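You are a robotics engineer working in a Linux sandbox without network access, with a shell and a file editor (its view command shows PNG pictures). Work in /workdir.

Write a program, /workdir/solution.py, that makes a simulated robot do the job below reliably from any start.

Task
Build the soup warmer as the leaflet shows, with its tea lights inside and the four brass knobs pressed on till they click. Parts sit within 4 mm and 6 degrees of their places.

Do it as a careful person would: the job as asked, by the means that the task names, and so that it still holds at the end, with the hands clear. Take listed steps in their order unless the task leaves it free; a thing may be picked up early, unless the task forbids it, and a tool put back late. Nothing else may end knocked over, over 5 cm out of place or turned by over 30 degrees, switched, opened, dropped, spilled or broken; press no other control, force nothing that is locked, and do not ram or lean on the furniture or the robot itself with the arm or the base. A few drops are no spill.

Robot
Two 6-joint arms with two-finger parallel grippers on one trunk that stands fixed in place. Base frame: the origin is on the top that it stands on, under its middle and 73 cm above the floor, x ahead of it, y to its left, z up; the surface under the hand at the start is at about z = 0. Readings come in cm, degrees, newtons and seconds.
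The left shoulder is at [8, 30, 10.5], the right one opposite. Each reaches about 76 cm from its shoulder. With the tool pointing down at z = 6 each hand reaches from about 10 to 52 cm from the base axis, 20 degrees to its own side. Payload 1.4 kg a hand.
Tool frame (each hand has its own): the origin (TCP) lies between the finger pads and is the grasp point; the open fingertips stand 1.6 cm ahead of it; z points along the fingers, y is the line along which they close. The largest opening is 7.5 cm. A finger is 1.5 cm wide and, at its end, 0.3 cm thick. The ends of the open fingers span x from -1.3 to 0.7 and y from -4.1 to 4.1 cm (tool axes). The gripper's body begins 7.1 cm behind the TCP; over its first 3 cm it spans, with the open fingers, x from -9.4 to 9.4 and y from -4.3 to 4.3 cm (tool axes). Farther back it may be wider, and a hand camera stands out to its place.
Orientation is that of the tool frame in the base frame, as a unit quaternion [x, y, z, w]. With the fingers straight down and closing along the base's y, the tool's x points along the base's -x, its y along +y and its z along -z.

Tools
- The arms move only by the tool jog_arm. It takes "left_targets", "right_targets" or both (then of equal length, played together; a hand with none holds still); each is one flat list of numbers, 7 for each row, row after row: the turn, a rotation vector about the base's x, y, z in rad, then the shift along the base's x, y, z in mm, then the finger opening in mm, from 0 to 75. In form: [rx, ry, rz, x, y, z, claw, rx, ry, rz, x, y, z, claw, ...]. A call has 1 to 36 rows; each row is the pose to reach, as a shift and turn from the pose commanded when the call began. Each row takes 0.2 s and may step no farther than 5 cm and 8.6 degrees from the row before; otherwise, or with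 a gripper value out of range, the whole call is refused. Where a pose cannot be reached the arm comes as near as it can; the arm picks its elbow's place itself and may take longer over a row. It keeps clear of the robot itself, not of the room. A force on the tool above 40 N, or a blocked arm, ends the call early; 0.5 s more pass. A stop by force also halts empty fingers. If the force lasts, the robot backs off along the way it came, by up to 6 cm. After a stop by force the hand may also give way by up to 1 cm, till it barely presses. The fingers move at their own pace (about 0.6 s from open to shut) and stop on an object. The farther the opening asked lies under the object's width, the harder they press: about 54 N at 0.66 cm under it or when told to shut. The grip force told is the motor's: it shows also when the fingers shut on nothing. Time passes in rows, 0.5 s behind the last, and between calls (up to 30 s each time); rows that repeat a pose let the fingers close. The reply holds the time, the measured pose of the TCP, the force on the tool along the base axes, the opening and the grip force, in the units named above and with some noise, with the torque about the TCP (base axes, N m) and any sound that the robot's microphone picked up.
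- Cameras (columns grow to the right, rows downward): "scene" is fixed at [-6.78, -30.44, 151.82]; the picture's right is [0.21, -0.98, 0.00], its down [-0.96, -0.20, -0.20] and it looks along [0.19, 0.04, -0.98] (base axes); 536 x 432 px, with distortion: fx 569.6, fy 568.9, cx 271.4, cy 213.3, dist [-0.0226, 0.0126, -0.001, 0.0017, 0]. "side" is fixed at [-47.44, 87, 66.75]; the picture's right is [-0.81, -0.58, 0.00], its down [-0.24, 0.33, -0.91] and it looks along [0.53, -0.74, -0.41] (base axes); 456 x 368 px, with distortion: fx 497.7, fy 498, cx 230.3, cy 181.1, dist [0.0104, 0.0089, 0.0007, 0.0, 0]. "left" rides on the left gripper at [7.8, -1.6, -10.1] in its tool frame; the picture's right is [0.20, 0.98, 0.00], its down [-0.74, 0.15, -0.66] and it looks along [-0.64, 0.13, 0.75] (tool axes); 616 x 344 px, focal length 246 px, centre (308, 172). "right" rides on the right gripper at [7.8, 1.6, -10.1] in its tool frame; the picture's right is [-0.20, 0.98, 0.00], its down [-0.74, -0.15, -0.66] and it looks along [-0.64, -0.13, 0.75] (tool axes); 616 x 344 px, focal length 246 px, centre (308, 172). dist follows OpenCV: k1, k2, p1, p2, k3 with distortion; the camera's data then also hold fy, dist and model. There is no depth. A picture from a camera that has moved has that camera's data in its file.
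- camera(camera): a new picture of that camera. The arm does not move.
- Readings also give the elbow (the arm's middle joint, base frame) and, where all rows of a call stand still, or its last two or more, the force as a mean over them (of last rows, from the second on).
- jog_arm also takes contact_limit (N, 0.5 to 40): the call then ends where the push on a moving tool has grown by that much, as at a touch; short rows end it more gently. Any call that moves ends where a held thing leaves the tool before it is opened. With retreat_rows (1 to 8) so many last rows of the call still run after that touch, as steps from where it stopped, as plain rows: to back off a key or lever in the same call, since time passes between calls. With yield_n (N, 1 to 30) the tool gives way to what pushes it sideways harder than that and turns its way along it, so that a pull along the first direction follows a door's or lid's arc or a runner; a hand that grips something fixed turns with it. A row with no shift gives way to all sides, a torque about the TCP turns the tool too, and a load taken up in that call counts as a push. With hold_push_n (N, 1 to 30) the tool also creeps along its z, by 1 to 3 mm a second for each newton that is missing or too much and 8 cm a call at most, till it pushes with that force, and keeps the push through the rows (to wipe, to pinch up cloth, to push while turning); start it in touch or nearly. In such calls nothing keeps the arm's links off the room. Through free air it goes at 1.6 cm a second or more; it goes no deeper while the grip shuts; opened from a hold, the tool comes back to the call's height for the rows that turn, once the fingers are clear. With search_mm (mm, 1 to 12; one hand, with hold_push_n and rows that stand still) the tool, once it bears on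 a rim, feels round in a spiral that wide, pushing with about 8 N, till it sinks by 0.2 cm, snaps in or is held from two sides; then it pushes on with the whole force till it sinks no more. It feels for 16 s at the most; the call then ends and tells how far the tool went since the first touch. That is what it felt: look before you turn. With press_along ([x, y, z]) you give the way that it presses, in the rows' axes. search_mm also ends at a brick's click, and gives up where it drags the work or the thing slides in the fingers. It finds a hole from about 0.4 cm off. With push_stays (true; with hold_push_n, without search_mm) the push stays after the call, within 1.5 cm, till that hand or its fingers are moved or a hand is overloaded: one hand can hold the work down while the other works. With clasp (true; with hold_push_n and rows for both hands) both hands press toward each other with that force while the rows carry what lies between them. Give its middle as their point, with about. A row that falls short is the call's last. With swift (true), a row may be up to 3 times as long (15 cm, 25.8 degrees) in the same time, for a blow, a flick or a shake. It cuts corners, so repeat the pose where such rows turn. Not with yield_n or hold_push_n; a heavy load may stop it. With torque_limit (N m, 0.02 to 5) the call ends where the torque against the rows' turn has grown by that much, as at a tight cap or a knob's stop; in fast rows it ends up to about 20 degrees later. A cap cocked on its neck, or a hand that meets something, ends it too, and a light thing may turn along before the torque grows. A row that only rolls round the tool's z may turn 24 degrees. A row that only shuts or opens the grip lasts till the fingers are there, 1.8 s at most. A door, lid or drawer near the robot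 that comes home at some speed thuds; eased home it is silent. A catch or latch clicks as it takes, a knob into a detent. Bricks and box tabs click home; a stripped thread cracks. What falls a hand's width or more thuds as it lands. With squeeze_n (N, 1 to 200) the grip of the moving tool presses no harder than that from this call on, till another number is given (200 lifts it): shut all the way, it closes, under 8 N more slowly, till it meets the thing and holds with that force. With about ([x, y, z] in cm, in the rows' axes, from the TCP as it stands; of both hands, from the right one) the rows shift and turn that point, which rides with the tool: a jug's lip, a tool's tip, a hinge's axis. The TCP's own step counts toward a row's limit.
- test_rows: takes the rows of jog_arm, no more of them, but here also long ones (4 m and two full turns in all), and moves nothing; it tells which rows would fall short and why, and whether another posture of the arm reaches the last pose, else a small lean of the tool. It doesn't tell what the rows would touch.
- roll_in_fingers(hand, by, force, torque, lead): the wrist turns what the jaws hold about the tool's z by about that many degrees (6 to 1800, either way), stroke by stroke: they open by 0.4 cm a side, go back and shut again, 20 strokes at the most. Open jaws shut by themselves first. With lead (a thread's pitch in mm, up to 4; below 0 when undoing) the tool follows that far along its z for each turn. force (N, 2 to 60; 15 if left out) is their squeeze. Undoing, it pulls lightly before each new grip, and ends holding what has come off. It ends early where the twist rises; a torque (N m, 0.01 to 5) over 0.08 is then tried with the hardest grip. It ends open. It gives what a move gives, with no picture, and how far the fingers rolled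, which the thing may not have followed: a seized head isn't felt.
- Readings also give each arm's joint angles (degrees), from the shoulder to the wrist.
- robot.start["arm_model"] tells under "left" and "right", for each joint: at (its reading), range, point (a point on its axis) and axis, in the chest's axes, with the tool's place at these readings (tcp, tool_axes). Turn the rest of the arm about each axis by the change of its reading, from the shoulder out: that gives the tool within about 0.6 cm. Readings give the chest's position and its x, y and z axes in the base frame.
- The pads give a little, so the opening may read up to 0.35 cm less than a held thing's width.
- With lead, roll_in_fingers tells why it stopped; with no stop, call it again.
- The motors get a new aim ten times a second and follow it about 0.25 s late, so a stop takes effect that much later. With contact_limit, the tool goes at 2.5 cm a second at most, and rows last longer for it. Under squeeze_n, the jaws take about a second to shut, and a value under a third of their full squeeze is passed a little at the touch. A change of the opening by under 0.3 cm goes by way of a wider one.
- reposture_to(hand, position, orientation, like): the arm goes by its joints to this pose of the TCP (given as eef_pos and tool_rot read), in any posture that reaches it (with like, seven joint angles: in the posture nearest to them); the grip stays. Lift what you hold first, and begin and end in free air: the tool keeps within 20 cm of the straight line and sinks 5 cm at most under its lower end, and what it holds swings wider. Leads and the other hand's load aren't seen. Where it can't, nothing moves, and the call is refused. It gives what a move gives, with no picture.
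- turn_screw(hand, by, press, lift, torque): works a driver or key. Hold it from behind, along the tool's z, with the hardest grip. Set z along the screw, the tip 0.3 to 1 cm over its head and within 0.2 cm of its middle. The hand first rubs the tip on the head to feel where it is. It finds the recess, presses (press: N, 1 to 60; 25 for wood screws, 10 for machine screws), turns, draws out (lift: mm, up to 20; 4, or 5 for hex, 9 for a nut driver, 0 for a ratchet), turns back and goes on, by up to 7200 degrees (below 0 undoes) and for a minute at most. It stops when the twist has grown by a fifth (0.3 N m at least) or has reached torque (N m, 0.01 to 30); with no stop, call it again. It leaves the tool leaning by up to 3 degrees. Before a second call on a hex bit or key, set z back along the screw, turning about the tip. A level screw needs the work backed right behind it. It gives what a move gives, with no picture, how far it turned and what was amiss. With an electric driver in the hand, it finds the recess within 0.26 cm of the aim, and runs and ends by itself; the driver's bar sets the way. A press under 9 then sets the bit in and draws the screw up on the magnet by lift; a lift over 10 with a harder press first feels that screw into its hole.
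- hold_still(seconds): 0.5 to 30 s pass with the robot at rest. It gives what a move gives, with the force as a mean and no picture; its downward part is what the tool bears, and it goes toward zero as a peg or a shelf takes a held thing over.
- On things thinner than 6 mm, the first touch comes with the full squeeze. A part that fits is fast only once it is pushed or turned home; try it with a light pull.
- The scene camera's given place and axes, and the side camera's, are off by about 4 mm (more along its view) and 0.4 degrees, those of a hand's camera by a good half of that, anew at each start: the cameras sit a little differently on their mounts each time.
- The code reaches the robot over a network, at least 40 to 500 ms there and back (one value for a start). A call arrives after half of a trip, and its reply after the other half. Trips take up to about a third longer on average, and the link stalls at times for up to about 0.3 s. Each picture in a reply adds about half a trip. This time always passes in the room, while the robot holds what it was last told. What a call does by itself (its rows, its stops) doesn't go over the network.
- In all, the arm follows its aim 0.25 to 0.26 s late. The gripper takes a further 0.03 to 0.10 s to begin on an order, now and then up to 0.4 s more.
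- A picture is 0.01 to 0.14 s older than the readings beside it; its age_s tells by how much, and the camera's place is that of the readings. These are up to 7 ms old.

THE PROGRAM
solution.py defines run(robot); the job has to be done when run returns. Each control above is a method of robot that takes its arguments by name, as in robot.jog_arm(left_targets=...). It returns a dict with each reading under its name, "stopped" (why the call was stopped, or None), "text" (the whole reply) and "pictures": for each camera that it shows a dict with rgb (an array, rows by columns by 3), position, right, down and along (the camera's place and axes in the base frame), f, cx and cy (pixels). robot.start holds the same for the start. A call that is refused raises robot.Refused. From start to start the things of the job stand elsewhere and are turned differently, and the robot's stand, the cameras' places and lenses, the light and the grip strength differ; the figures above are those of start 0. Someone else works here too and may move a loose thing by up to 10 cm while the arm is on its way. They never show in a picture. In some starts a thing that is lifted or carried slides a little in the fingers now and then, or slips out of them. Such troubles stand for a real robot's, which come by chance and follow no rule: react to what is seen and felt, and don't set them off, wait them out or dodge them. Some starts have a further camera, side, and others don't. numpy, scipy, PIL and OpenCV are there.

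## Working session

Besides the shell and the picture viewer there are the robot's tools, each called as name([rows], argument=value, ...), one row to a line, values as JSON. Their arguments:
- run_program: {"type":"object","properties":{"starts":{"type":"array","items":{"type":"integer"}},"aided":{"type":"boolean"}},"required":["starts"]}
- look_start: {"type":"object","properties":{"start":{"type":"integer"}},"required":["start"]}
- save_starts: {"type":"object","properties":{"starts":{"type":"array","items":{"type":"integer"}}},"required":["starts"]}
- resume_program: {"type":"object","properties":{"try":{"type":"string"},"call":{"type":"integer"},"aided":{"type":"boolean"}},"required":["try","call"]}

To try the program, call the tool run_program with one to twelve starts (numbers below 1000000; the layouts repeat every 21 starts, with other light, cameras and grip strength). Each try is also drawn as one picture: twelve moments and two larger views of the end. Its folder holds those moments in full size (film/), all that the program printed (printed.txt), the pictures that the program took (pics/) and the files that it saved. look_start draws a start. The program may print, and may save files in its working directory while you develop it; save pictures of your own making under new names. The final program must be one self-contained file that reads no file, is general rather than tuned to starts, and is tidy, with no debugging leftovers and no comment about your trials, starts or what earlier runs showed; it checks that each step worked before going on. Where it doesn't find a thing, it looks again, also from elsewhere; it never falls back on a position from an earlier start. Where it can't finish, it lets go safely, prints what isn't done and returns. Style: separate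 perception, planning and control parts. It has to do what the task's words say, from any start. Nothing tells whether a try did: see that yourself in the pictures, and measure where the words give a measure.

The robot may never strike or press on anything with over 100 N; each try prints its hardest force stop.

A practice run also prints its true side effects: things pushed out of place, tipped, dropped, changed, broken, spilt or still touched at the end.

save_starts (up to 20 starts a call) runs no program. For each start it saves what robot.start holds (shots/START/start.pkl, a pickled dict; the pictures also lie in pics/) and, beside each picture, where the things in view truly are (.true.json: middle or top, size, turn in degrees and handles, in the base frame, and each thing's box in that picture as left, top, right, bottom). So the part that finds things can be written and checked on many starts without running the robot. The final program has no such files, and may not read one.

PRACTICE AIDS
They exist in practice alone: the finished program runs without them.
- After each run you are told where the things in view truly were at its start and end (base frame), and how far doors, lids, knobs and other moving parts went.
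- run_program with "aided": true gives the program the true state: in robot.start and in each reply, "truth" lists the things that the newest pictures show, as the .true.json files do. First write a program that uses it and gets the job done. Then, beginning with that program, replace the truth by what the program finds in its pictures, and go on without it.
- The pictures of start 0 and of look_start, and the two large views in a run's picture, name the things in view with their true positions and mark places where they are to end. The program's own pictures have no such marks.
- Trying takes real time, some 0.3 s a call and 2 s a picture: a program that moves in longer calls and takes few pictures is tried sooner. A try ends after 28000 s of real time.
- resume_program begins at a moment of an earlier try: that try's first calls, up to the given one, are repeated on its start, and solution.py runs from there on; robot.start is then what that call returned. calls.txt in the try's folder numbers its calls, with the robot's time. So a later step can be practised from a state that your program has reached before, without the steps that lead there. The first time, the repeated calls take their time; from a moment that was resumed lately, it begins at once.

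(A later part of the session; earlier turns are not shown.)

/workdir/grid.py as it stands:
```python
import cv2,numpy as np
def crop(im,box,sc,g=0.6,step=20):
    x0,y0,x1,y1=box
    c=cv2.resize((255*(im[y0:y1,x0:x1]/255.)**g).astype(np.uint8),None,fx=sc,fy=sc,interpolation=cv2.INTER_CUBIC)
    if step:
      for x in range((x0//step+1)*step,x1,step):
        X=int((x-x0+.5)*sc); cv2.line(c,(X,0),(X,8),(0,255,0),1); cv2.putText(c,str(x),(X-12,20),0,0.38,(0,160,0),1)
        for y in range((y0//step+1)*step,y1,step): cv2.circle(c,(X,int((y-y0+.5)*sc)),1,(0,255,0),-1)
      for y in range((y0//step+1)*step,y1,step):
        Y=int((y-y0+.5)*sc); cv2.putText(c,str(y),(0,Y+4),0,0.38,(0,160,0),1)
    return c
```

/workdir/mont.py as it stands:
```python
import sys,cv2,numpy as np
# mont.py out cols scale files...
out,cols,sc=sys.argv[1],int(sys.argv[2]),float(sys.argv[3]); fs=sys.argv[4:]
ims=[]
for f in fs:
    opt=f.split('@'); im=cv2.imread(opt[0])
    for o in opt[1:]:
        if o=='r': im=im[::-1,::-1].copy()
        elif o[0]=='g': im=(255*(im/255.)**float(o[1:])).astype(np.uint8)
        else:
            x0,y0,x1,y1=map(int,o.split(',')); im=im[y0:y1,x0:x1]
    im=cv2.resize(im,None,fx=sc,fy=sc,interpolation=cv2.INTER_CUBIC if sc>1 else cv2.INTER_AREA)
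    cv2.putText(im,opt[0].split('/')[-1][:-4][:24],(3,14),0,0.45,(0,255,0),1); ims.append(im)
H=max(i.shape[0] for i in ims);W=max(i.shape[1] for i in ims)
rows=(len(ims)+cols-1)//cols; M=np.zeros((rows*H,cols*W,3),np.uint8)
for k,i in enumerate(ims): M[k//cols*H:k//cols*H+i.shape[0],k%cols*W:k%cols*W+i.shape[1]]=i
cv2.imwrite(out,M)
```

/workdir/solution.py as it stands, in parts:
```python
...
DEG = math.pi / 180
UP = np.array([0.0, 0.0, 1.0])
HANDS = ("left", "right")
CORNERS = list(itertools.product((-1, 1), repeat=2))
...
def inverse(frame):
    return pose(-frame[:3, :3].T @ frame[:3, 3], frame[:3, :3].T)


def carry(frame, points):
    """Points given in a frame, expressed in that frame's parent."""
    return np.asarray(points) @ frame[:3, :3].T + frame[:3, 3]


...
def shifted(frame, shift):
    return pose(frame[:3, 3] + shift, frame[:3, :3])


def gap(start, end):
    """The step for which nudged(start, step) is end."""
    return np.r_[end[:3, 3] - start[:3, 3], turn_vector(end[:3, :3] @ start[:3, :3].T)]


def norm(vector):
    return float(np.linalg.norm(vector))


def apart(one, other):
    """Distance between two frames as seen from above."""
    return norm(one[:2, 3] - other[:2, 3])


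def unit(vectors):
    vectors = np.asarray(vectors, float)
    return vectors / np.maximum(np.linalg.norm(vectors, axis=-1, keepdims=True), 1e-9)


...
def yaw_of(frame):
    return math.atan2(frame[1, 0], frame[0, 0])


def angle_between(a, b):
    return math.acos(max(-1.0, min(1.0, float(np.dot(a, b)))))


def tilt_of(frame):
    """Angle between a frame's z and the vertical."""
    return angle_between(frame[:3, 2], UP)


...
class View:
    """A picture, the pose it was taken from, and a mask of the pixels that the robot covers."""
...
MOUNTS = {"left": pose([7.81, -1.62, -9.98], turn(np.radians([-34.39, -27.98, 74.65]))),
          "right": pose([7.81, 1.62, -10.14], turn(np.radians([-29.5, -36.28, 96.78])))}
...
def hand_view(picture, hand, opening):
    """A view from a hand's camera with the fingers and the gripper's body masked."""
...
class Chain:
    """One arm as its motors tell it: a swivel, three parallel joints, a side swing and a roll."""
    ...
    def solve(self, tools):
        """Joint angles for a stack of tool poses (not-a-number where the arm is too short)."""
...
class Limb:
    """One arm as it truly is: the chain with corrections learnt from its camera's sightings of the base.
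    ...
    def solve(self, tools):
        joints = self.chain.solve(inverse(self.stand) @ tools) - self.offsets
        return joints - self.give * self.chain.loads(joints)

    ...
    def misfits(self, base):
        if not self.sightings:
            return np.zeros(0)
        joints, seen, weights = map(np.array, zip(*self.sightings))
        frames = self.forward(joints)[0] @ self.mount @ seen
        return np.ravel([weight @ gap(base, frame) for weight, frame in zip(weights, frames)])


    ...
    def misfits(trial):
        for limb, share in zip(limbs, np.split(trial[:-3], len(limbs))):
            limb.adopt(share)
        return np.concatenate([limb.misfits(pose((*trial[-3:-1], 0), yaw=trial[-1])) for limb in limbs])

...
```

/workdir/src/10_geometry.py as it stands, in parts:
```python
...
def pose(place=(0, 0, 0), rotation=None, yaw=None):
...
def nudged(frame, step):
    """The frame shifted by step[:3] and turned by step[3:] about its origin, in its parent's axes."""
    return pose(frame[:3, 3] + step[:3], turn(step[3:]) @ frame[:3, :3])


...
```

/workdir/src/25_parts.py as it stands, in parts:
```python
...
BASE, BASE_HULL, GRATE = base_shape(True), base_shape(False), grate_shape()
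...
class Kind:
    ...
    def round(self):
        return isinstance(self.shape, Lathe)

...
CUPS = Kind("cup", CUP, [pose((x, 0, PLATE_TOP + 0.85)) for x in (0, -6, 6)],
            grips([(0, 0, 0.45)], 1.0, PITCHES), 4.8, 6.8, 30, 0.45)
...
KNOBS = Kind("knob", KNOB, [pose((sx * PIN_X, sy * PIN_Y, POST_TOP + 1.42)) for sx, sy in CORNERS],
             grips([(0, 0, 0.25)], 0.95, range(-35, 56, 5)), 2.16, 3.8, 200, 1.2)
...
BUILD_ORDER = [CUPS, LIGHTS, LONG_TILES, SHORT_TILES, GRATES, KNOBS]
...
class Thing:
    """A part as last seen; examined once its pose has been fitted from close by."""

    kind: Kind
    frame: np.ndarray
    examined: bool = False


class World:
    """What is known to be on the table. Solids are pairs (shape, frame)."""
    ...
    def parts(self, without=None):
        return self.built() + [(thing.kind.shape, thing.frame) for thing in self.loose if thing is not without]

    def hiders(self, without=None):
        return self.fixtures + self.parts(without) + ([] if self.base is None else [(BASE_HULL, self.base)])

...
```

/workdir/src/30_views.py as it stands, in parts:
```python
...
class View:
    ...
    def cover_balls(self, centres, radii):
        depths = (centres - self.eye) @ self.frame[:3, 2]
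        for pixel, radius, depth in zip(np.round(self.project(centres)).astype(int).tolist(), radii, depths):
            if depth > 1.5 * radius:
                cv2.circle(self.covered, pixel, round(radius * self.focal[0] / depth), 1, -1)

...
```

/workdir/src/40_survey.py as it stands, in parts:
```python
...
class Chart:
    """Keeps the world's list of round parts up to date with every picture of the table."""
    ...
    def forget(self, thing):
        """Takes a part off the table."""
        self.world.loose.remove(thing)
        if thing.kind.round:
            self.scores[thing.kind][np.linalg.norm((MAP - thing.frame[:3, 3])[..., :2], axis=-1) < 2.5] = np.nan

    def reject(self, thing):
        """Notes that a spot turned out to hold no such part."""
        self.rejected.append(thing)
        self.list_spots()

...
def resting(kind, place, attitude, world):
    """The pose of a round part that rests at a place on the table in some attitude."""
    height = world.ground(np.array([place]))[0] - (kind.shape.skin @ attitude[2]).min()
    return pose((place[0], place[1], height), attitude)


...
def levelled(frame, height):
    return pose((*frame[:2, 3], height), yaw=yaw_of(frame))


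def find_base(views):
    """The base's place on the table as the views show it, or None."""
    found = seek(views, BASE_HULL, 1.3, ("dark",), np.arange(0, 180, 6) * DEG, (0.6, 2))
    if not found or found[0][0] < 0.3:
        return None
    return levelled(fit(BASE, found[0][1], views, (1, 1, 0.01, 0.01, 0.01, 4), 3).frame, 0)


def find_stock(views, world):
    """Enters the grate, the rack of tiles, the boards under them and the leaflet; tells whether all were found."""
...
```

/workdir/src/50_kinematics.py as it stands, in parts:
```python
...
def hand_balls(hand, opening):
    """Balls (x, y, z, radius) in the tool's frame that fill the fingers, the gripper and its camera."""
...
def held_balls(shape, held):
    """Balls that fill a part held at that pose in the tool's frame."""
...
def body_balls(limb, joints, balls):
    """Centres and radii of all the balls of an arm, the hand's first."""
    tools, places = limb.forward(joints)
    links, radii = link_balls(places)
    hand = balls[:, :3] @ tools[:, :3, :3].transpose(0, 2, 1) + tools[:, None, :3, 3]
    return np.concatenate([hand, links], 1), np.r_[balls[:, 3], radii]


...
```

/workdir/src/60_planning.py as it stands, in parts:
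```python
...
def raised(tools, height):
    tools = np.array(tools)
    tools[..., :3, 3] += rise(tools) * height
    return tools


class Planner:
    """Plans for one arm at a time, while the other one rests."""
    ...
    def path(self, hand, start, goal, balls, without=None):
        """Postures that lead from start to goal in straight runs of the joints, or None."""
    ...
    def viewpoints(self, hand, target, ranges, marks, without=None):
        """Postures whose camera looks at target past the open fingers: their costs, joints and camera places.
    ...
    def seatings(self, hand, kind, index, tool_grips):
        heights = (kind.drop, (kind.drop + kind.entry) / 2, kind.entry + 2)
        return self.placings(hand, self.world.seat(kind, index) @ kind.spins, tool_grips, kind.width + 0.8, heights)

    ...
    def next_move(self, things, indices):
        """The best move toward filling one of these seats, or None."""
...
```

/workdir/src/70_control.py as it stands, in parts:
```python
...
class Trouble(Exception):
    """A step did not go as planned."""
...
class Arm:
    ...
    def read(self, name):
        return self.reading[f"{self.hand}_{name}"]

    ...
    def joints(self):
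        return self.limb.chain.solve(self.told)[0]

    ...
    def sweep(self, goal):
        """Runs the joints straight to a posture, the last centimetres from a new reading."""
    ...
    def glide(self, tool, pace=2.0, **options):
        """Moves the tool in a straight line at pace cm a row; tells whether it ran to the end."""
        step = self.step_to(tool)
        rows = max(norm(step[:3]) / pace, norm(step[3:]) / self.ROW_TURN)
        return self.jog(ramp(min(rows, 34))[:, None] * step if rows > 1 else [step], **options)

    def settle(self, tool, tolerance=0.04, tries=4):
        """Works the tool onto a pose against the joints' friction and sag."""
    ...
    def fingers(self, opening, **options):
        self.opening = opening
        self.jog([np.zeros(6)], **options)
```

```bash
cd /workdir && python3 - <<'E'
import re
p='src/25_parts.py'; s=open(p).read()
s=s.replace('''    """A part as last seen; examined once its pose has been fitted from close by."""

    kind: Kind
    frame: np.ndarray
    examined: bool = False
''','''    """A part as last seen."""

    kind: Kind
    frame: np.ndarray
    examined: str = ""   # the hand whose camera has fitted its pose from close by
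    lift: float = 0      # how much higher than its frame it seemed to that hand
''')
open(p,'w').write(s)
E
cat > src/80_job.py <<'E'
# =====================================================================================
# THE JOB
# =====================================================================================

@dataclass
class Load:
    """A part in a hand, and its pose in the tool's frame."""

    arm: Arm
    kind: Kind
    held: np.ndarray

    @property
    def balls(self):
        return np.vstack([hand_balls(self.arm.hand, self.kind.width), held_balls(self.kind.shape, self.held)])


class Job:
    def __init__(self, robot):
        self.robot = robot
        chest = np.array(robot.start["chest position"])
        self.limbs = {hand: Limb(hand, Chain(robot.start["arm_model"][hand], chest)) for hand in HANDS}
        self.arms = {hand: Arm(robot, limb) for hand, limb in self.limbs.items()}
        self.world = World([limb.chain.foot for limb in self.limbs.values()])
        self.planner, self.chart = Planner(self.limbs, self.world), Chart(self.world)
        self.active = None

    # ----- looking -----

    def mask_arms(self, view, border, camera_hand=None):
        for hand, arm in self.arms.items():
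            balls = hand_balls(hand, arm.width)
            centres, radii = body_balls(arm.limb, arm.joints[None], balls)
            first = len(balls) if hand == camera_hand else 0
            view.cover_balls(centres[0, first:][:None if first == 0 else 6], radii[first:][:None if first == 0 else 6] + border)
        return view

    def look(self, arm):
        picture = self.robot.camera(camera=arm.hand)["pictures"][arm.hand]
        view = hand_view(picture, arm.hand, arm.width)
        view.frame = arm.limb.tool(arm.limb.chain.solve(view.frame @ inverse(MOUNTS[arm.hand]))[0]) @ arm.limb.mount
        return self.mask_arms(view, 0.5, arm.hand)

    def overview(self):
        return self.mask_arms(View(self.robot.camera(camera="scene")["pictures"]["scene"]), 1.5)

    def survey(self):
        """Folds the arms away and maps the table from above."""
        views = []
        for arm in self.arms.values():
            arm.glide(shifted(arm.tool, UP * 7), 3.5)
        for swivel in (0, REST[0]):
            for arm in self.arms.values():
                arm.sweep(np.r_[swivel, REST[1:]])
            views.append(self.overview())
        self.world.base = find_base(views)
        if self.world.base is None or not find_stock(views, self.world):
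            raise Trouble("the base, the grate or the tiles were not found")
        for view in views:
            self.chart.add(view, 0.5)

    def tour(self, hand, target, ranges, marks, count, without=None):
        """Takes the hand's camera to that many different viewpoints in turn, and yields the views."""
        costs, postures, eyes = self.planner.viewpoints(hand, target, ranges, marks, without)
        arm = self.take_up(hand)
        arm.opening = 7.5
        for _ in range(count):
            if not len(costs):
                raise Trouble("no viewpoint can be reached")
            best = np.argmin(costs + np.linalg.norm((postures - arm.joints) * Planner.PACE, axis=1) / 60)
            self.travel(arm, postures[best], hand_balls(hand, 7.5))
            yield self.look(arm)
            costs = costs + 4 * np.exp(-(np.linalg.norm(unit(eyes - target) - unit(eyes[best] - target), axis=1) / 0.5) ** 2)

    def calibrate(self):
        """Lets each arm learn its errors from sightings of the base."""
        for hand, limb in self.limbs.items():
            base = self.world.base
            for view in self.tour(hand, base[:3, 3] + UP * 5, (14, 18, 23), np.zeros((0, 3)), 6):
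                found = fit(BASE, self.world.base, [view], (3, 3, 3, 10, 10, 10), 30, self.world.parts())
                if found.support > 0.55:
                    limb.note(limb.solve(view.frame @ inverse(limb.mount))[0], view.frame, found)
                    self.world.base = calibrate(list(self.limbs.values()), base)

    def nearest_hand(self, place):
        return min(HANDS, key=lambda hand: norm(self.limbs[hand].chain.foot - place))

    def examine(self, thing, hand):
        """Fits a part's pose in two views from close by."""
        kind, world, views = thing.kind, self.world, []
        marks = carry(thing.frame, [kind.shape.high * (x, y, 1) * (0.7 if kind.round else 1) for x, y in CORNERS])
        for view in self.tour(hand, thing.frame[:3, 3], (6, 9, 12) if kind.round else (13, 17, 21), marks, 2, thing):
            views.append(view)
            if kind.round:
                thing.examined = ""
                self.chart.add(view, 0.8)
                near = [other for other in world.loose if other.kind is kind and not other.examined
                        and apart(other.frame, thing.frame) < 3]
                if not near:
                    return
                thing = near[0]
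        if kind.round:
            found = fit_round(thing, views, world)
        else:
            found = fit(kind.shape, thing.frame, views, (1.5, 1.5, 0.5, 1, 1, 3), 20, world.hiders(thing))
        if found.support < 0.35:
            if not kind.round:
                raise Trouble(f"a {kind.name} is not where it was")
            return self.chart.reject(thing)
        if kind.round:
            level = resting(kind, found.frame[:3, 3], found.frame[:3, :3], world)[2, 3]
            if 8 * DEG < tilt_of(found.frame) % (90 * DEG) < 82 * DEG:
                level = found.frame[2, 3]
        else:
            level = thing.frame[2, 3]
        thing.examined, thing.lift = hand, found.frame[2, 3] - level
        thing.frame = shifted(found.frame, -UP * thing.lift)

    # ----- moving -----

    def take_up(self, hand):
        """Gives the hand's arm, with the other one put to rest."""
        if self.active not in (None, self.arms[hand]):
            self.travel(self.active, REST, hand_balls(self.active.hand, self.active.opening))
        self.active = self.arms[hand]
        return self.active

    def travel(self, arm, goal, balls, without=None):
        postures = self.planner.path(arm.hand, arm.joints, goal, balls, without)
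        if postures is None:
            raise Trouble("no way was found")
        for posture in postures:
            arm.sweep(posture)

    # ----- handling -----

    def pick(self, move):
        thing, kind, arm = move.thing, move.thing.kind, self.take_up(move.hand)
        arm.opening = kind.opening
        guess = shifted(move.pick, UP * thing.lift)
        hover = raised(guess @ move.grip, HOVER)
        self.travel(arm, arm.limb.solve(hover)[0], hand_balls(arm.hand, kind.opening))
        arm.settle(hover, 0.3)
        found = fit(kind.shape, guess, [self.look(arm)], (0.2, 0.2, 0.1, 0.5, 0.5, 0.01 if kind.round else 0.5), 8,
                    self.world.hiders(thing))
        if found.support < 0.3:
            thing.examined = ""
            raise Trouble(f"a {kind.name} is not where it was")
        grasp = found.frame @ move.grip
        arm.settle(raised(grasp, HOVER - 0.5), 0.15)
        arm.glide(raised(grasp, 0.2))
        arm.settle(grasp, 0.08)
        arm.fingers(0, squeeze_n=kind.squeeze)
        load = Load(arm, kind, inverse(arm.tool) @ found.frame)
        self.chart.forget(thing)
        if abs(arm.width + 0.15 - kind.width) > 0.35:
            arm.fingers(kind.opening)
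            arm.glide(hover)
            raise Trouble(f"the grip on a {kind.name} missed")
        arm.glide(raised(arm.tool, HOVER + 0.5))
        self.sight_load(load, self.look(arm))
        return load

    def sight_load(self, load, view):
        tool = view.frame @ inverse(load.arm.limb.mount)
        spread = (0.15, 0.15, 0.1, 2, 2, 0.01 if load.kind.round else 2)
        found = fit(load.kind.shape, tool @ load.held, [view], spread, 8, [(BASE, self.world.base)])
        load.held = inverse(tool) @ found.frame

    def sight(self, load):
        """Refits the load in the hand and the base under it; gives the base's pose and the load's on the base."""
        view = self.look(load.arm)
        self.sight_load(load, view)
        part = view.frame @ inverse(load.arm.limb.mount) @ load.held
        found = fit(BASE, self.world.base, [view], (0.3, 0.3, 0.2, 0.3, 0.3, 0.6), 8,
                    self.world.parts() + [(load.kind.shape, part)])
        self.world.base = levelled(found.frame, 0)
        return found.frame, inverse(found.frame) @ part

    def seat(self, load, index):
        arm, kind, world = load.arm, load.kind, self.world
        costs, places = self.planner.seatings(arm.hand, kind, index, inverse(load.held)[None])
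        if not np.isfinite(costs[0]):
            raise Trouble(f"the {kind.name} cannot be seated as it is held")
        seat, base = inverse(world.base) @ places[0], world.base

        def over(height):
            return base @ shifted(seat, UP * height) @ inverse(load.held)

        self.travel(arm, arm.limb.solve(over(kind.entry + 2))[0], load.balls)
        for height in (kind.entry + 2, kind.entry + 0.6, kind.entry + 0.3):
            arm.settle(over(height), 0.3 if height > kind.entry + 1 else 0.04)
            base, part = self.sight(load)
            note("over", gap(shifted(seat, UP * height), part))
        arm.settle(over(kind.entry + 0.2))
        arm.glide(over(max(kind.entry - 0.7, kind.drop - 0.1)), 0.3)
        base, part = self.sight(load)
        note("in", gap(seat, part))
        if kind is KNOBS:
            arm.jog([np.zeros(6)] * 10, hold_push_n=25, search_mm=3, press_along=[0, 0, -1])
        elif kind.entry - 0.7 > kind.drop:
            arm.glide(over(kind.drop), 0.8)
        base, part = self.sight(load)
        note("down", gap(seat, part))
        arm.fingers(kind.width + 0.8)
        arm.glide(shifted(arm.tool, UP * (HOVER + 0.5)))
        view = self.look(arm)
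        base = fit(BASE, world.base, [view], (0.3, 0.3, 0.2, 0.3, 0.3, 0.6), 8, world.parts() + [(kind.shape, world.base @ seat)]).frame
        found = fit(kind.shape, base @ seat, [view], (0.2, 0.2, 0.2, 3, 3, 0.01 if kind.round else 1), 8, [(BASE, base)])
        note("left", gap(seat, inverse(base) @ found.frame))
        world.seated[kind, index] = seat

    def set_down(self, load, move):
        arm, kind = load.arm, load.kind
        goal = move.place @ inverse(load.held)
        self.travel(arm, arm.limb.solve(raised(goal, HOVER))[0], load.balls)
        arm.settle(raised(goal, 1), 0.15)
        arm.settle(goal, 0.1, 2)
        arm.fingers(kind.opening)
        arm.glide(raised(goal, HOVER))
        thing = Thing(kind, move.place, arm.hand)
        self.world.loose.append(thing)
        self.examine(thing, arm.hand)

    def advance(self, kind, indices):
        """Does the next thing that brings a part of this kind nearer to one of the empty seats."""
        things = [thing for thing in self.world.loose if thing.kind is kind]
        known = [thing for thing in things if thing.examined]
        move = self.planner.next_move(known, indices) if known and (kind.round or known == things) else None
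        if move is None:
            unknown = [thing for thing in things if not thing.examined]
            if not unknown:
                raise Trouble(f"no {kind.name} was found within reach")
            self.examine(unknown[0], self.nearest_hand(unknown[0].frame[:3, 3]))
        elif move.thing.examined != move.hand:
            self.examine(move.thing, move.hand)
        elif move.index is None:
            self.set_down(self.pick(move), move)
        else:
            self.seat(self.pick(move), move.index)

    def build(self):
        self.survey()
        self.calibrate()
        for kind in BUILD_ORDER:
            for _ in range(12 * len(kind.seats)):
                indices = [index for index in range(len(kind.seats)) if (kind, index) not in self.world.seated]
                if not indices:
                    break
                self.advance(kind, indices)
        self.travel(self.active, REST, hand_balls(self.active.hand, self.active.opening))


def run(robot):
    Job(robot).build()
E
cat > devlayer.py <<'E'

# ---------------- development layer ----------------
import pickle,time,traceback,sys
np.set_printoptions(precision=2,suppress=True,linewidth=200)
_L={'calls':[],'fits':[],'notes':[],'states':[]}; _quiet=[0]; _job=[None]; _out=open('trace.txt','w',buffering=1)
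_names={id(v):k for k,v in list(globals().items()) if isinstance(v,Shape)}
def _t(*a): print(f"[{len(_L['calls'])} {_L.get('time',0):.0f}s]",*a,file=_out)
def note(tag,*a):
    a=[np.r_[x[:3]*10,x[3:]/DEG].round(1) if isinstance(x,np.ndarray) and x.shape==(6,) else x for x in a]; _t('   .',tag,*a)
class _Robot:
    def __init__(s,r): s.r=r; s.start=r.start; _L['start']={k:v for k,v in r.start.items() if k!='pictures'}
    def __getattr__(s,n):
        if n in('Refused',): return getattr(s.r,n)
        if n.startswith('__'): raise AttributeError(n)
        def f(**k):
            r=getattr(s.r,n)(**k); e={a:b for a,b in r.items() if a!='pictures'}; _L['calls'].append((n,k,e)); _L['time']=r.get('time_s',_L.get('time',0))
            if 'truth' in r: _L['truth']=r['truth']
            if n=='camera':
                for c,p in r['pictures'].items(): p['id']=(len(_L['calls']),c); e['picture']={a:b for a,b in p.items() if a!='rgb'}
            else:
                x=[l[:200] for l in r['text'].split('\n') if not l.startswith(('time','left_','right_','chest','left joints','right joints'))]
                o={a:b for a,b in k.items() if 'targets' not in a}
                if x or o or r['stopped']:
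                    h='left' if 'left_targets' in k else 'right'; _t('   |',o,x,'STOP '+str(r['stopped']) if r['stopped'] else '',r.get(h+'_force'),r.get(h+'_grip_width'),r.get(h+'_finger_force'))
            return r
        return f
_vi=View.__init__
def _vinit(s,p,*a,**k): _vi(s,p,*a,**k); s.id=p.get('id')
View.__init__=_vinit
_fit=fit
def _logfit(shape,guess,views,spread,reach,hiders,F):
    _L['fits'].append(dict(n=len(_L['calls']),shape=_names[id(shape)],guess=guess,spread=spread,reach=reach,hiders=[(_names[id(a)],b) for a,b in hiders],F=tuple(F),views=[(v.id,v.frame,cv2.imencode('.png',v.covered)[1]) for v in views]))
    g=gap(guess,F.frame); _t(f"   f{len(_L['fits'])-1}",_names[id(shape)],f"sup {F.support:.2f} n{F.count} d{F.doubt*10:.1f} at",F.frame[:3,3],f"T{tilt_of(F.frame)/DEG:.0f} moved",np.r_[g[:3]*10,g[3:]/DEG].round(1))
def fit(shape,guess,views,spread,reach,hiders=()):
    F=_fit(shape,guess,views,spread,reach,hiders)
    if not _quiet[0]: _logfit(shape,guess,views,spread,reach,hiders,F)
    return F
_fr=fit_round
def fit_round(thing,views,world):
    _quiet[0]+=1; F=_fr(thing,views,world); _quiet[0]-=1; _logfit(thing.kind.shape,thing.frame,views,None,None,world.hiders(thing),F); return F
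def _d(x):
    if isinstance(x,Thing): return f"{x.kind.name}{x.frame[:3,3].round(1)}T{tilt_of(x.frame)/DEG:.0f}{x.examined[:1]}"
    if isinstance(x,Move): return f"{x.hand} {_d(x.thing)} c{x.cost:.1f} ->{x.index} {x.place[:3,3].round(1)}T{tilt_of(x.place)/DEG:.0f} pitch{angle_between((x.pick@x.grip)[:3,2],-UP)/DEG:.0f}"
    if isinstance(x,(Load,)): return x.kind.name
    if isinstance(x,Kind): return x.name
    if isinstance(x,Arm): return x.hand
    return str(x)[:40]
_TN={'candle cup':'cup','tea light':'tea light','long flower tile':'long tile','short flower tile':'short tile','warmer grate':'grate','brass corner knob':'knob','warmer base':'base'}
def _tr(kind,place):
    c=[t for t in _L.get('truth',[]) if _TN.get(t['name'])==kind]
    if not c: return ''
    t=min(c,key=lambda t:norm(np.array(t['centre'])-place)); return f"truth {t['centre']} y{t['yaw']} T{t['tilt']}"
def _wrap(n):
    f=getattr(Job,n)
    def g(s,*a,**k):
        _job[0]=s; _t(n,*map(_d,a))
        try: return f(s,*a,**k)
        except Trouble as e:
            if not hasattr(e,'told'): e.told=1; _t('  TROUBLE',e); _L['notes'].append(f"{len(_L['calls'])} {n}: {e}")
            raise
        finally:
            w=s.world
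            if n in('survey','calibrate') and w.base is not None: _t('   base',w.base[:3,3],round(yaw_of(w.base)/DEG,1),_tr('base',w.base[:3,3]),*map(_d,w.loose))
            if n=='calibrate':
                for l in s.limbs.values(): _t('   cal',l.hand,len(l.sightings),'rms',np.sqrt(np.mean(l.misfits(w.base)**2)).round(2),l.offsets/DEG,l.values[12:15],l.values[18:21])
            if n=='examine': _t('   ->',_tr(a[0].kind.name,a[0].frame[:3,3]),*[_d(t)+(f'{t.lift:+.2f}' if t.examined else '') for t in w.loose if t.kind is a[0].kind])
            if n=='seat': _t('   ->',_tr(a[0].kind.name,w.seat(a[0].kind,a[1])[:3,3]),_tr('base',w.base[:3,3]))
    setattr(Job,n,g)
for _n in ('survey','calibrate','examine','pick','seat','set_down','search','recover','press','find_base','nudge'):
    if hasattr(Job,_n): _wrap(_n)
_run=run
def run(robot):
    t0=time.process_time()
    try: _run(_Robot(robot))
    except Exception: e=traceback.format_exc(); _t(e); print(e[-230:])
    finally:
        pickle.dump(_L,open('log.pkl','wb')); w=_job[0].world
        print('seated',len(w.seated),'calls',len(_L['calls']),'time',_L.get('time'),'cpu',round(time.process_time()-t0),'|',' | '.join(_L['notes'])[:400])
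E
cat > mk.sh <<'E'
#!/bin/bash
cd /workdir; cat src/*.py > solution.py; [ "$1" = final ] || cat devlayer.py $1 >> solution.py; python3 -m py_compile solution.py && python3 -m pyflakes solution.py 2>/dev/null | head
E
chmod +x mk.sh; ./mk.sh; wc -l solution.py
```

```text
1550 solution.py
```

run_program(starts=[2,4,8], aided=true)

```text
start 2: the program ran to its end; ended at 0 s after 0 calls; force stops 0; side effects: none; picture: runs/009_start2/film.png
truly, at the start (base frame, cm): warmer base middle [32.3, 2.2, 4.8], turned -87.0 degrees; candle cup middle [21.7, 40.4, 1.8], turned 83.0 degrees; tea light middle [25.4, 33.1, 1.8], turned 68.0 degrees; candle cup middle [36.2, 51.4, 0.9], turned -147.0 degrees; tea light middle [9.4, 13.3, 0.9], turned -9.0 degrees; candle cup middle [19.1, 22.5, 1.8], turned -32.0 degrees; tea light middle [16.5, -8.6, 0.9], turned -57.0 degrees; long flower tile middle [44.2, -30.5, 3.7], turned -90.0 degrees; long flower tile middle [38.8, -30.5, 3.7], turned -90.0 degrees; short flower tile middle [33.0, -23.7, 3.7], turned -90.0 degrees; short flower tile middle [33.0, -37.3, 3.7], turned -90.0 degrees; warmer grate middle [39.0, 30.5, 2.4], turned -90.0 degrees; brass corner knob middle [42.1, -17.1, 1.8], turned 78.0 degrees; brass corner knob middle [19.4, 8.4, 0.9], turned -148.0 degrees; brass corner knob middle [15.9, -1.3, 0.9], turned -15.0 degrees; brass corner knob middle [20.1, -45.7, 1.3], turned -170.0 degrees
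truly, at the end (base frame, cm): warmer base middle [32.3, 2.2, 4.8], turned -87.0 degrees; candle cup middle [21.7, 40.4, 1.8], turned 83.0 degrees; tea light middle [25.4, 33.1, 1.8], turned 68.0 degrees; candle cup middle [36.2, 51.4, 0.9], turned -147.0 degrees; tea light middle [9.4, 13.3, 0.9], turned -9.0 degrees; candle cup middle [19.1, 22.5, 1.8], turned -32.0 degrees; tea light middle [16.5, -8.6, 0.9], turned -57.0 degrees; long flower tile middle [44.2, -30.5, 3.7], turned -90.0 degrees; long flower tile middle [38.8, -30.5, 3.7], turned -90.0 degrees; short flower tile middle [33.0, -23.7, 3.7], turned -90.0 degrees; short flower tile middle [33.0, -37.3, 3.7], turned -90.0 degrees; warmer grate middle [39.0, 30.5, 2.4], turned -90.0 degrees; brass corner knob middle [42.1, -17.1, 1.8], turned 78.0 degrees; brass corner knob middle [19.4, 8.4, 0.9], turned -148.0 degrees; brass corner knob middle [15.9, -1.3, 0.9], turned -15.0 degrees; brass corner knob middle [20.1, -45.7, 1.3], turned -170.0 degrees
^^^^^^^^^^^^^^^^^^^^^^^^^^
  File "solution.py", line 1200, in glide
    step = self.step_to(tool)
  File "solution.py", line 1180, in step_to
    raise Trouble("a pose is out of reach")
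<run_path>.Trouble: a pose is out of reach

seated 0 calls 0 time None cpu 0 | 0 survey: a pose is out of reach

start 4: the program ran to its end; ended at 0 s after 0 calls; force stops 0; side effects: none; picture: runs/009_start4/film.png
truly, at the start (base frame, cm): warmer base middle [33.0, -10.0, 4.8], turned -90.0 degrees; candle cup middle [12.5, 18.0, 0.9], turned -144.0 degrees; tea light middle [22.6, 20.2, 1.8], turned 139.0 degrees; candle cup middle [20.6, 1.5, 0.9], turned -36.0 degrees; tea light middle [35.0, 36.1, 1.3], turned -57.0 degrees; candle cup middle [25.1, 29.4, 1.8], turned 42.0 degrees; tea light middle [30.8, 5.0, 1.3], turned 90.0 degrees; long flower tile middle [44.2, -40.5, 3.7], turned -90.0 degrees; long flower tile middle [38.8, -40.5, 3.7], turned -90.0 degrees; short flower tile middle [33.0, -33.7, 3.7], turned -90.0 degrees; short flower tile middle [33.0, -47.3, 3.7], turned -90.0 degrees; warmer grate middle [39.0, 20.5, 2.4], turned -90.0 degrees; brass corner knob middle [14.4, -11.6, 0.9], turned -64.0 degrees; brass corner knob middle [15.1, -53.4, 0.9], turned -102.0 degrees; brass corner knob middle [32.3, -55.5, 1.3], turned 118.0 degrees; brass corner knob middle [42.0, -25.5, 1.3], turned -54.0 degrees
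truly, at the end (base frame, cm): warmer base middle [33.0, -10.0, 4.8], turned -90.0 degrees; candle cup middle [12.5, 18.0, 0.9], turned -144.0 degrees; tea light middle [22.6, 20.2, 1.8], turned 139.0 degrees; candle cup middle [20.6, 1.5, 0.9], turned -36.0 degrees; tea light middle [35.0, 36.1, 1.3], turned -57.0 degrees; candle cup middle [25.1, 29.4, 1.8], turned 42.0 degrees; tea light middle [30.8, 5.0, 1.3], turned 90.0 degrees; long flower tile middle [44.2, -40.5, 3.7], turned -90.0 degrees; long flower tile middle [38.8, -40.5, 3.7], turned -90.0 degrees; short flower tile middle [33.0, -33.7, 3.7], turned -90.0 degrees; short flower tile middle [33.0, -47.3, 3.7], turned -90.0 degrees; warmer grate middle [39.0, 20.5, 2.4], turned -90.0 degrees; brass corner knob middle [14.4, -11.6, 0.9], turned -64.0 degrees; brass corner knob middle [15.1, -53.4, 0.9], turned -102.0 degrees; brass corner knob middle [32.3, -55.5, 1.3], turned 118.0 degrees; brass corner knob middle [42.0, -25.5, 1.3], turned -54.0 degrees
^^^^^^^^^^^^^^^^^^^^^^^^^^
  File "solution.py", line 1200, in glide
    step = self.step_to(tool)
  File "solution.py", line 1180, in step_to
    raise Trouble("a pose is out of reach")
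<run_path>.Trouble: a pose is out of reach

seated 0 calls 0 time None cpu 0 | 0 survey: a pose is out of reach

start 8: the program ran to its end; ended at 0 s after 0 calls; force stops 0; side effects: none; picture: runs/009_start8/film.png
truly, at the start (base frame, cm): warmer base middle [34.3, -5.4, 4.8], turned -89.0 degrees; candle cup middle [19.7, 4.9, 0.9], turned -25.0 degrees; tea light middle [-0.3, 11.3, 0.9], turned 89.0 degrees; candle cup middle [19.6, 46.3, 0.9], turned 26.0 degrees; tea light middle [7.4, 10.3, 0.9], turned -64.0 degrees; candle cup middle [22.5, -11.2, 0.9], turned 74.0 degrees; tea light middle [39.1, 9.5, 0.9], turned -1.0 degrees; long flower tile middle [39.2, -35.5, 3.7], turned -90.0 degrees; long flower tile middle [33.8, -35.5, 3.7], turned -90.0 degrees; short flower tile middle [28.0, -28.7, 3.7], turned -90.0 degrees; short flower tile middle [28.0, -42.3, 3.7], turned -90.0 degrees; warmer grate middle [34.0, 25.5, 2.4], turned -90.0 degrees; brass corner knob middle [43.1, -34.4, 1.3], turned 131.0 degrees; brass corner knob middle [14.2, -24.6, 1.8], turned -140.0 degrees; brass corner knob middle [20.0, -52.9, 0.9], turned -24.0 degrees; brass corner knob middle [8.8, -43.3, 1.1], turned -93.0 degrees
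truly, at the end (base frame, cm): warmer base middle [34.3, -5.4, 4.8], turned -89.0 degrees; candle cup middle [19.7, 4.9, 0.9], turned -25.0 degrees; tea light middle [-0.3, 11.3, 0.9], turned 89.0 degrees; candle cup middle [19.6, 46.3, 0.9], turned 26.0 degrees; tea light middle [7.4, 10.3, 0.9], turned -64.0 degrees; candle cup middle [22.5, -11.2, 0.9], turned 74.0 degrees; tea light middle [39.1, 9.5, 0.9], turned -1.0 degrees; long flower tile middle [39.2, -35.5, 3.7], turned -90.0 degrees; long flower tile middle [33.8, -35.5, 3.7], turned -90.0 degrees; short flower tile middle [28.0, -28.7, 3.7], turned -90.0 degrees; short flower tile middle [28.0, -42.3, 3.7], turned -90.0 degrees; warmer grate middle [34.0, 25.5, 2.4], turned -90.0 degrees; brass corner knob middle [43.1, -34.4, 1.3], turned 131.0 degrees; brass corner knob middle [14.2, -24.6, 1.8], turned -140.0 degrees; brass corner knob middle [20.0, -52.9, 0.9], turned -24.0 degrees; brass corner knob middle [8.8, -43.3, 1.1], turned -93.0 degrees
^^^^^^^^^^^^^^^^^^^^^^^^^^
  File "solution.py", line 1200, in glide
    step = self.step_to(tool)
  File "solution.py", line 1180, in step_to
    raise Trouble("a pose is out of reach")
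<run_path>.Trouble: a pose is out of reach

seated 0 calls 0 time None cpu 0 | 0 survey: a pose is out of reach
```

```bash
cd /workdir && python3 - <<'E'
p='src/80_job.py'; s=open(p).read()
s=s.replace("            arm.glide(shifted(arm.tool, UP * 7), 3.5)\n","            arm.sweep(arm.joints - (0, 15 * DEG, 0, 0, 0, 0))\n")
open(p,'w').write(s)
E
./mk.sh; cat > /tmp/t.py <<'E'
exec(open('dev.py').read())
# dry run with a kinematic stand-in and stored pictures
st,L=pickle.load(open('runs/007_start8/log.pkl','rb'))
class R:
    start=st
    def __init__(s): s.r=dict(st); s.n=0
    def jog_arm(s,**k):
        for h in HANDS:
            if h+'_targets' in k:
                rows=np.reshape(k[h+'_targets'],(-1,7)); T=pose(s.r[h+'_eef_pos'],Rotation.from_quat(s.r[h+'_tool_rot']).as_matrix())
                Ts=[T]+[nudged(T,np.r_[x[3:6]/10,x[:3]]) for x in rows]; g=np.array([gap(a,b) for a,b in zip(Ts,Ts[1:])])
                print(h,len(rows),np.linalg.norm(g[:,:3],axis=1).max().round(1),(np.linalg.norm(g[:,3:],axis=1).max()/DEG).round(1),'minz',min(t[2,3] for t in Ts).round(1),Ts[-1][:3,3])
                s.r={**s.r,h+'_eef_pos':Ts[-1][:3,3],h+'_tool_rot':Rotation.from_matrix(Ts[-1][:3,:3]).as_quat()}
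        return s.r
    def camera(s,camera):
        if camera=='scene': return {'pictures':{camera:L[0]['pictures']['scene']}}
        return {'pictures':{camera:st['pictures'][camera]}}
j=Job(R()); t=time.time(); j.survey(); print(time.time()-t,j.world.base[:3,3],[(t.kind.name,t.frame[:2,3].round()) for t in j.world.loose]); j.calibrate(); print(time.time()-t)
j.advance(CUPS,[0,1,2])
E
OMP_NUM_THREADS=1 python3 /tmp/t.py
```

```text
left 5 2.8 5.0 minz 11.2 [38.53 29.69 19.43]
right 5 2.8 5.0 minz 11.9 [ 38.41 -29.65  20.12]
left 8 3.3 1.0 minz 18.2 [20.04 30.01 18.21]
right 8 3.2 1.1 minz 18.2 [ 20.04 -29.99  18.21]
left 12 1.7 7.0 minz 18.2 [10.81 43.19 18.21]
right 12 1.7 7.0 minz 18.2 [ 10.81 -43.17  18.21]
13.166311979293823 [34.25 -5.93  0.  ] [('grate', array([34., 25.])), ('long tile', array([ 39., -36.])), ('long tile', array([ 34., -36.])), ('short tile', array([ 28., -30.])), ('short tile', array([ 28., -43.])), ('cup', array([ 23., -12.])), ('cup', array([20.,  4.])), ('tea light', array([ 15., -44.])), ('tea light', array([40.,  9.])), ('tea light', array([ 31., -34.])), ('tea light', array([15., 40.])), ('tea light', array([-4., 62.])), ('tea light', array([19., 52.])), ('tea light', array([-0., 11.])), ('tea light', array([ 8., 10.])), ('knob', array([ 43., -35.])), ('knob', array([ 14., -25.])), ('knob', array([ 33., -41.]))]
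left 24 3.3 5.4 minz 18.2 [34.47  5.42 18.3 ]
left 5 2.3 3.5 minz 17.7 [31.22 -0.68 17.66]
left 11 0.7 7.1 minz 17.5 [28.19 -5.93 17.66]
left 17 0.7 7.1 minz 17.1 [35.3   0.04 17.66]
left 15 0.9 7.3 minz 15.6 [25.67 -2.81 15.66]
left 16 1.0 7.0 minz 13.8 [35.84  3.06 15.66]
left 9 0.9 6.4 minz 15.4 [29.68  1.98 15.66]
left 24 3.4 6.0 minz 15.7 [10.81 43.19 18.21]
right 20 3.2 7.2 minz 17.7 [ 31.22 -11.18  17.66]
right 11 0.7 7.0 minz 17.3 [28.19 -5.93 17.66]
right 15 0.9 7.3 minz 16.9 [ 35.06 -10.53  18.24]
right 24 0.6 7.5 minz 15.6 [ 34.44 -15.36  15.65]
right 5 0.5 6.2 minz 15.6 [ 35.84 -14.93  15.66]
right 13 1.0 7.1 minz 15.1 [ 27.25 -11.8   15.66]
right 13 1.0 7.1 minz 15.2 [25.67 -2.81 15.66]
15.924016237258911
right 9 2.2 6.7 minz 7.1 [ 23.38 -11.5    7.14]
right 21 0.5 7.4 minz 7.1 [ 23.16 -11.46  10.36]
right 3 1.5 0.0 minz 7.4 [ 23.16 -11.41   7.36]
```

run_program(starts=[2,4,8], aided=true)

```text
start 2: the program ran to its end; ended at 151 s after 80 calls; force stops 0; side effects: none; picture: runs/010_start2/film.png
truly, at the start (base frame, cm): warmer base middle [32.3, 2.2, 4.8], turned -87.0 degrees; candle cup middle [21.7, 40.4, 1.8], turned 83.0 degrees; tea light middle [25.4, 33.1, 1.8], turned 68.0 degrees; candle cup middle [36.2, 51.4, 0.9], turned -147.0 degrees; tea light middle [9.4, 13.3, 0.9], turned -9.0 degrees; candle cup middle [19.1, 22.5, 1.8], turned -32.0 degrees; tea light middle [16.5, -8.6, 0.9], turned -57.0 degrees; long flower tile middle [44.2, -30.5, 3.7], turned -90.0 degrees; long flower tile middle [38.8, -30.5, 3.7], turned -90.0 degrees; short flower tile middle [33.0, -23.7, 3.7], turned -90.0 degrees; short flower tile middle [33.0, -37.3, 3.7], turned -90.0 degrees; warmer grate middle [39.0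, 30.5, 2.4], turned -90.0 degrees; brass corner knob middle [42.1, -17.1, 1.8], turned 78.0 degrees; brass corner knob middle [19.4, 8.4, 0.9], turned -148.0 degrees; brass corner knob middle [15.9, -1.3, 0.9], turned -15.0 degrees; brass corner knob middle [20.1, -45.7, 1.3], turned -170.0 degrees
truly, at the end (base frame, cm): warmer base middle [32.3, 2.2, 4.8], turned -87.0 degrees; candle cup middle [21.7, 40.4, 1.8], turned 83.0 degrees; tea light middle [25.4, 33.1, 1.8], turned 68.0 degrees; candle cup middle [32.3, 2.3, 2.7], turned 140.0 degrees; tea light middle [9.4, 13.3, 0.9], turned -9.0 degrees; candle cup middle [19.1, 22.5, 1.8], turned -32.0 degrees; tea light middle [16.5, -8.6, 0.9], turned -57.0 degrees; long flower tile middle [44.2, -30.5, 3.7], turned -90.0 degrees; long flower tile middle [38.8, -30.5, 3.7], turned -90.0 degrees; short flower tile middle [33.0, -23.7, 3.7], turned -90.0 degrees; short flower tile middle [33.0, -37.3, 3.7], turned -90.0 degrees; warmer grate middle [39.0, 30.5, 2.4], turned -90.0 degrees; brass corner knob middle [42.1, -17.1, 1.8], turned 78.0 degrees; brass corner knob middle [19.4, 8.4, 0.9], turned -148.0 degrees; brass corner knob middle [15.9, -1.3, 0.9], turned -15.0 degrees; brass corner knob middle [20.1, -45.7, 1.3], turned -170.0 degrees
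7, in build
    self.advance(kind, indices)
    ~~~~~~~~~~~~^^^^^^^^^^^^^^^
  File "solution.py", line 1450, in advance
    raise Trouble(f"no {kind.name} was found within reach")
<run_path>.Trouble: no cup was found within reach

seated 1 calls 80 time 151.4 cpu 29 |

start 4: the program ran to its end; ended at 1173 s after 681 calls; force stops 0; side effects: pepper shaker tipped; pepper shaker on the floor; pepper shaker was pushed out of place; pepper shaker was dropped, not set down; picture: runs/010_start4/film.png
truly, at the start (base frame, cm): warmer base middle [33.0, -10.0, 4.8], turned -90.0 degrees; candle cup middle [12.5, 18.0, 0.9], turned -144.0 degrees; tea light middle [22.6, 20.2, 1.8], turned 139.0 degrees; candle cup middle [20.6, 1.5, 0.9], turned -36.0 degrees; tea light middle [35.0, 36.1, 1.3], turned -57.0 degrees; candle cup middle [25.1, 29.4, 1.8], turned 42.0 degrees; tea light middle [30.8, 5.0, 1.3], turned 90.0 degrees; long flower tile middle [44.2, -40.5, 3.7], turned -90.0 degrees; long flower tile middle [38.8, -40.5, 3.7], turned -90.0 degrees; short flower tile middle [33.0, -33.7, 3.7], turned -90.0 degrees; short flower tile middle [33.0, -47.3, 3.7], turned -90.0 degrees; warmer grate middle [39.0, 20.5, 2.4], turned -90.0 degrees; brass corner knob middle [14.4, -11.6, 0.9], turned -64.0 degrees; brass corner knob middle [15.1, -53.4, 0.9], turned -102.0 degrees; brass corner knob middle [32.3, -55.5, 1.3], turned 118.0 degrees; brass corner knob middle [42.0, -25.5, 1.3], turned -54.0 degrees
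truly, at the end (base frame, cm): warmer base middle [33.0, -10.0, 4.8], turned -90.0 degrees; candle cup middle [32.9, -4.0, 2.7], turned -172.0 degrees; tea light middle [32.8, -4.0, 3.1], turned 123.0 degrees; candle cup middle [33.0, -9.9, 2.7], turned -110.0 degrees; tea light middle [35.0, 36.1, 1.3], turned -57.0 degrees; candle cup middle [33.0, -15.9, 2.7], turned -33.0 degrees; tea light middle [30.8, 5.0, 1.3], turned 90.0 degrees; long flower tile middle [38.5, -10.1, 4.6], turned 90.0 degrees; long flower tile middle [27.5, -10.0, 4.6], turned 90.0 degrees; short flower tile middle [33.1, -20.0, 4.6], turned 0.0 degrees; short flower tile middle [33.1, 0.1, 4.6], turned 0.0 degrees; warmer grate middle [33.0, -10.1, 8.1], turned -90.0 degrees; brass corner knob middle [27.5, -20.0, 9.5], turned -109.0 degrees; brass corner knob middle [38.5, -20.0, 9.4], turned 154.0 degrees; brass corner knob middle [32.3, -55.5, 1.3], turned 118.0 degrees; brass corner knob middle [27.5, 0.0, 9.4], turned -179.0 degrees
, in build
    self.advance(kind, indices)
    ~~~~~~~~~~~~^^^^^^^^^^^^^^^
  File "solution.py", line 1450, in advance
    raise Trouble(f"no {kind.name} was found within reach")
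<run_path>.Trouble: no knob was found within reach

seated 12 calls 681 time 1172.2 cpu 161 |

start 8: the program ran to its end; ended at 504 s after 282 calls; force stops 0; side effects: pepper shaker tipped; pepper shaker was pushed out of place; picture: runs/010_start8/film.png
truly, at the start (base frame, cm): warmer base middle [34.3, -5.4, 4.8], turned -89.0 degrees; candle cup middle [19.7, 4.9, 0.9], turned -25.0 degrees; tea light middle [-0.3, 11.3, 0.9], turned 89.0 degrees; candle cup middle [19.6, 46.3, 0.9], turned 26.0 degrees; tea light middle [7.4, 10.3, 0.9], turned -64.0 degrees; candle cup middle [22.5, -11.2, 0.9], turned 74.0 degrees; tea light middle [39.1, 9.5, 0.9], turned -1.0 degrees; long flower tile middle [39.2, -35.5, 3.7], turned -90.0 degrees; long flower tile middle [33.8, -35.5, 3.7], turned -90.0 degrees; short flower tile middle [28.0, -28.7, 3.7], turned -90.0 degrees; short flower tile middle [28.0, -42.3, 3.7], turned -90.0 degrees; warmer grate middle [34.0, 25.5, 2.4], turned -90.0 degrees; brass corner knob middle [43.1, -34.4, 1.3], turned 131.0 degrees; brass corner knob middle [14.2, -24.6, 1.8], turned -140.0 degrees; brass corner knob middle [20.0, -52.9, 0.9], turned -24.0 degrees; brass corner knob middle [8.8, -43.3, 1.1], turned -93.0 degrees
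truly, at the end (base frame, cm): warmer base middle [34.3, -5.4, 4.8], turned -89.0 degrees; candle cup middle [34.4, -11.5, 2.7], turned -25.0 degrees; tea light middle [-0.3, 11.3, 0.9], turned 89.0 degrees; candle cup middle [34.1, 0.7, 2.7], turned -93.0 degrees; tea light middle [7.4, 10.3, 0.9], turned -64.0 degrees; candle cup middle [34.3, -5.4, 2.7], turned 46.0 degrees; tea light middle [33.9, 0.8, 3.1], turned 45.0 degrees; long flower tile middle [39.2, -35.5, 3.7], turned -90.0 degrees; long flower tile middle [33.8, -35.5, 3.7], turned -90.0 degrees; short flower tile middle [28.0, -28.7, 3.7], turned -90.0 degrees; short flower tile middle [28.0, -42.3, 3.7], turned -90.0 degrees; warmer grate middle [34.0, 25.5, 2.4], turned -90.0 degrees; brass corner knob middle [43.1, -34.4, 1.3], turned 131.0 degrees; brass corner knob middle [14.2, -24.6, 1.8], turned -140.0 degrees; brass corner knob middle [20.0, -52.9, 0.9], turned -24.0 degrees; brass corner knob middle [8.8, -43.3, 1.1], turned -93.0 degrees
~~~~^^^^^^^^^^^^^^^^^^^^^^^^^^^^^^^^^^^^^^^^^^^^^^^^^^^^^^^^^^^^^^^^^^^^^^^^^^^^^^^^^^^^^^^
  File "solution.py", line 1286, in tour
    raise Trouble("no viewpoint can be reached")
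<run_path>.Trouble: no viewpoint can be reached

seated 4 calls 282 time 503.2 cpu 91 | 282 examine: no viewpoint can be reached
```

View /workdir/runs/010_start8/film.png

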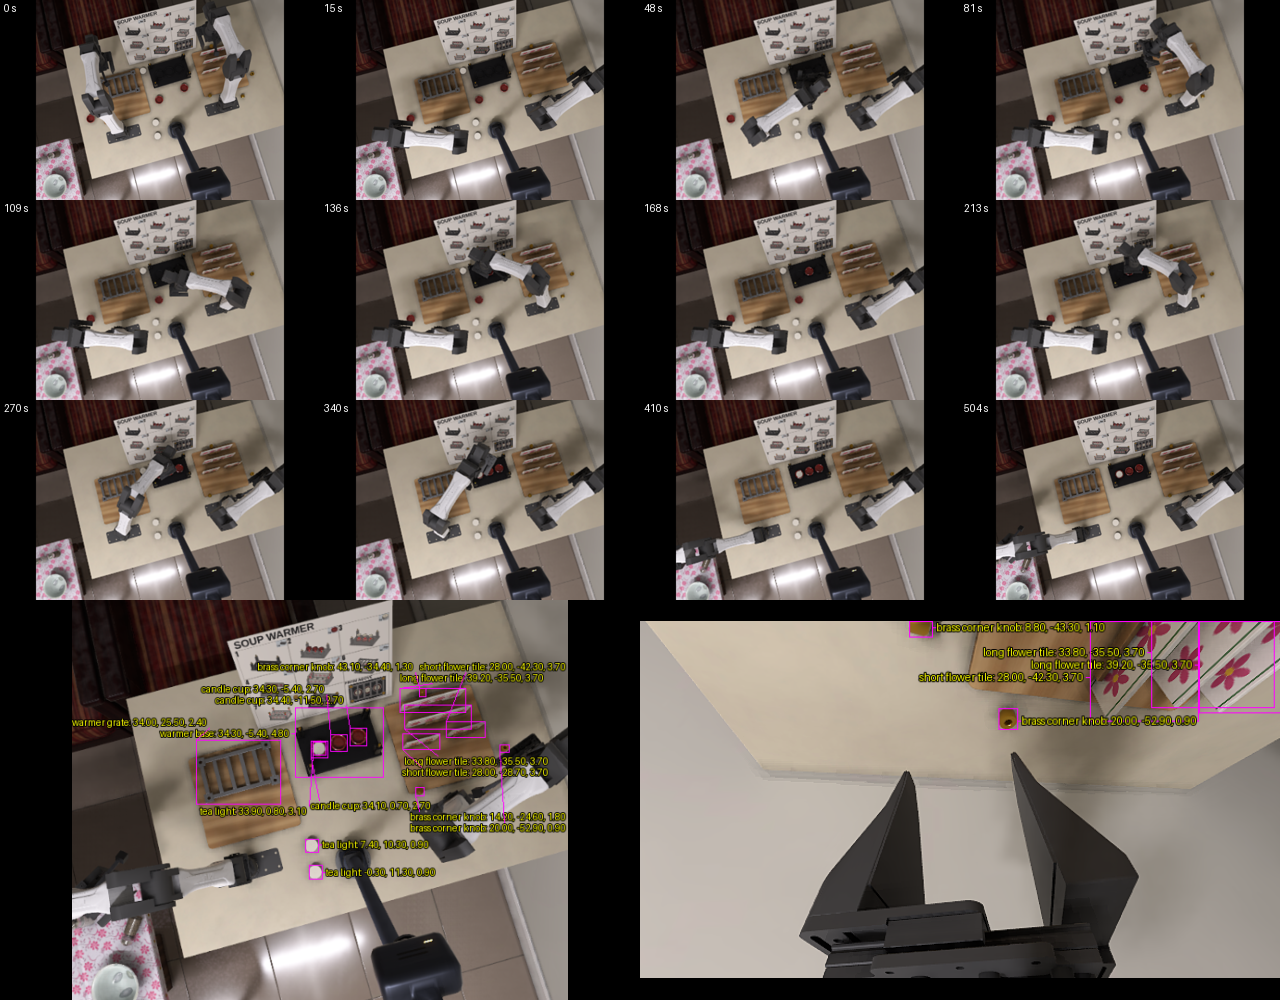

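```bash
cd /workdir && python3 mont.py v/a.png 3 1 runs/010_start8/pics/000_scene.png runs/010_start4/pics/000_scene.png runs/010_start2/pics/000_scene.png $(ls runs/010_start8/pics/*scene.png | tail -1) $(ls runs/010_start4/pics/*scene.png | tail -1) $(ls runs/010_start2/pics/*scene.png | tail -1); ls runs/010_start8/film
```

```text
00_0s.png
01_15s.png
02_48s.png
03_81s.png
04_109s.png
05_136s.png
06_168s.png
07_213s.png
08_270s.png
09_340s.png
10_410s.png
11_504s.png
```

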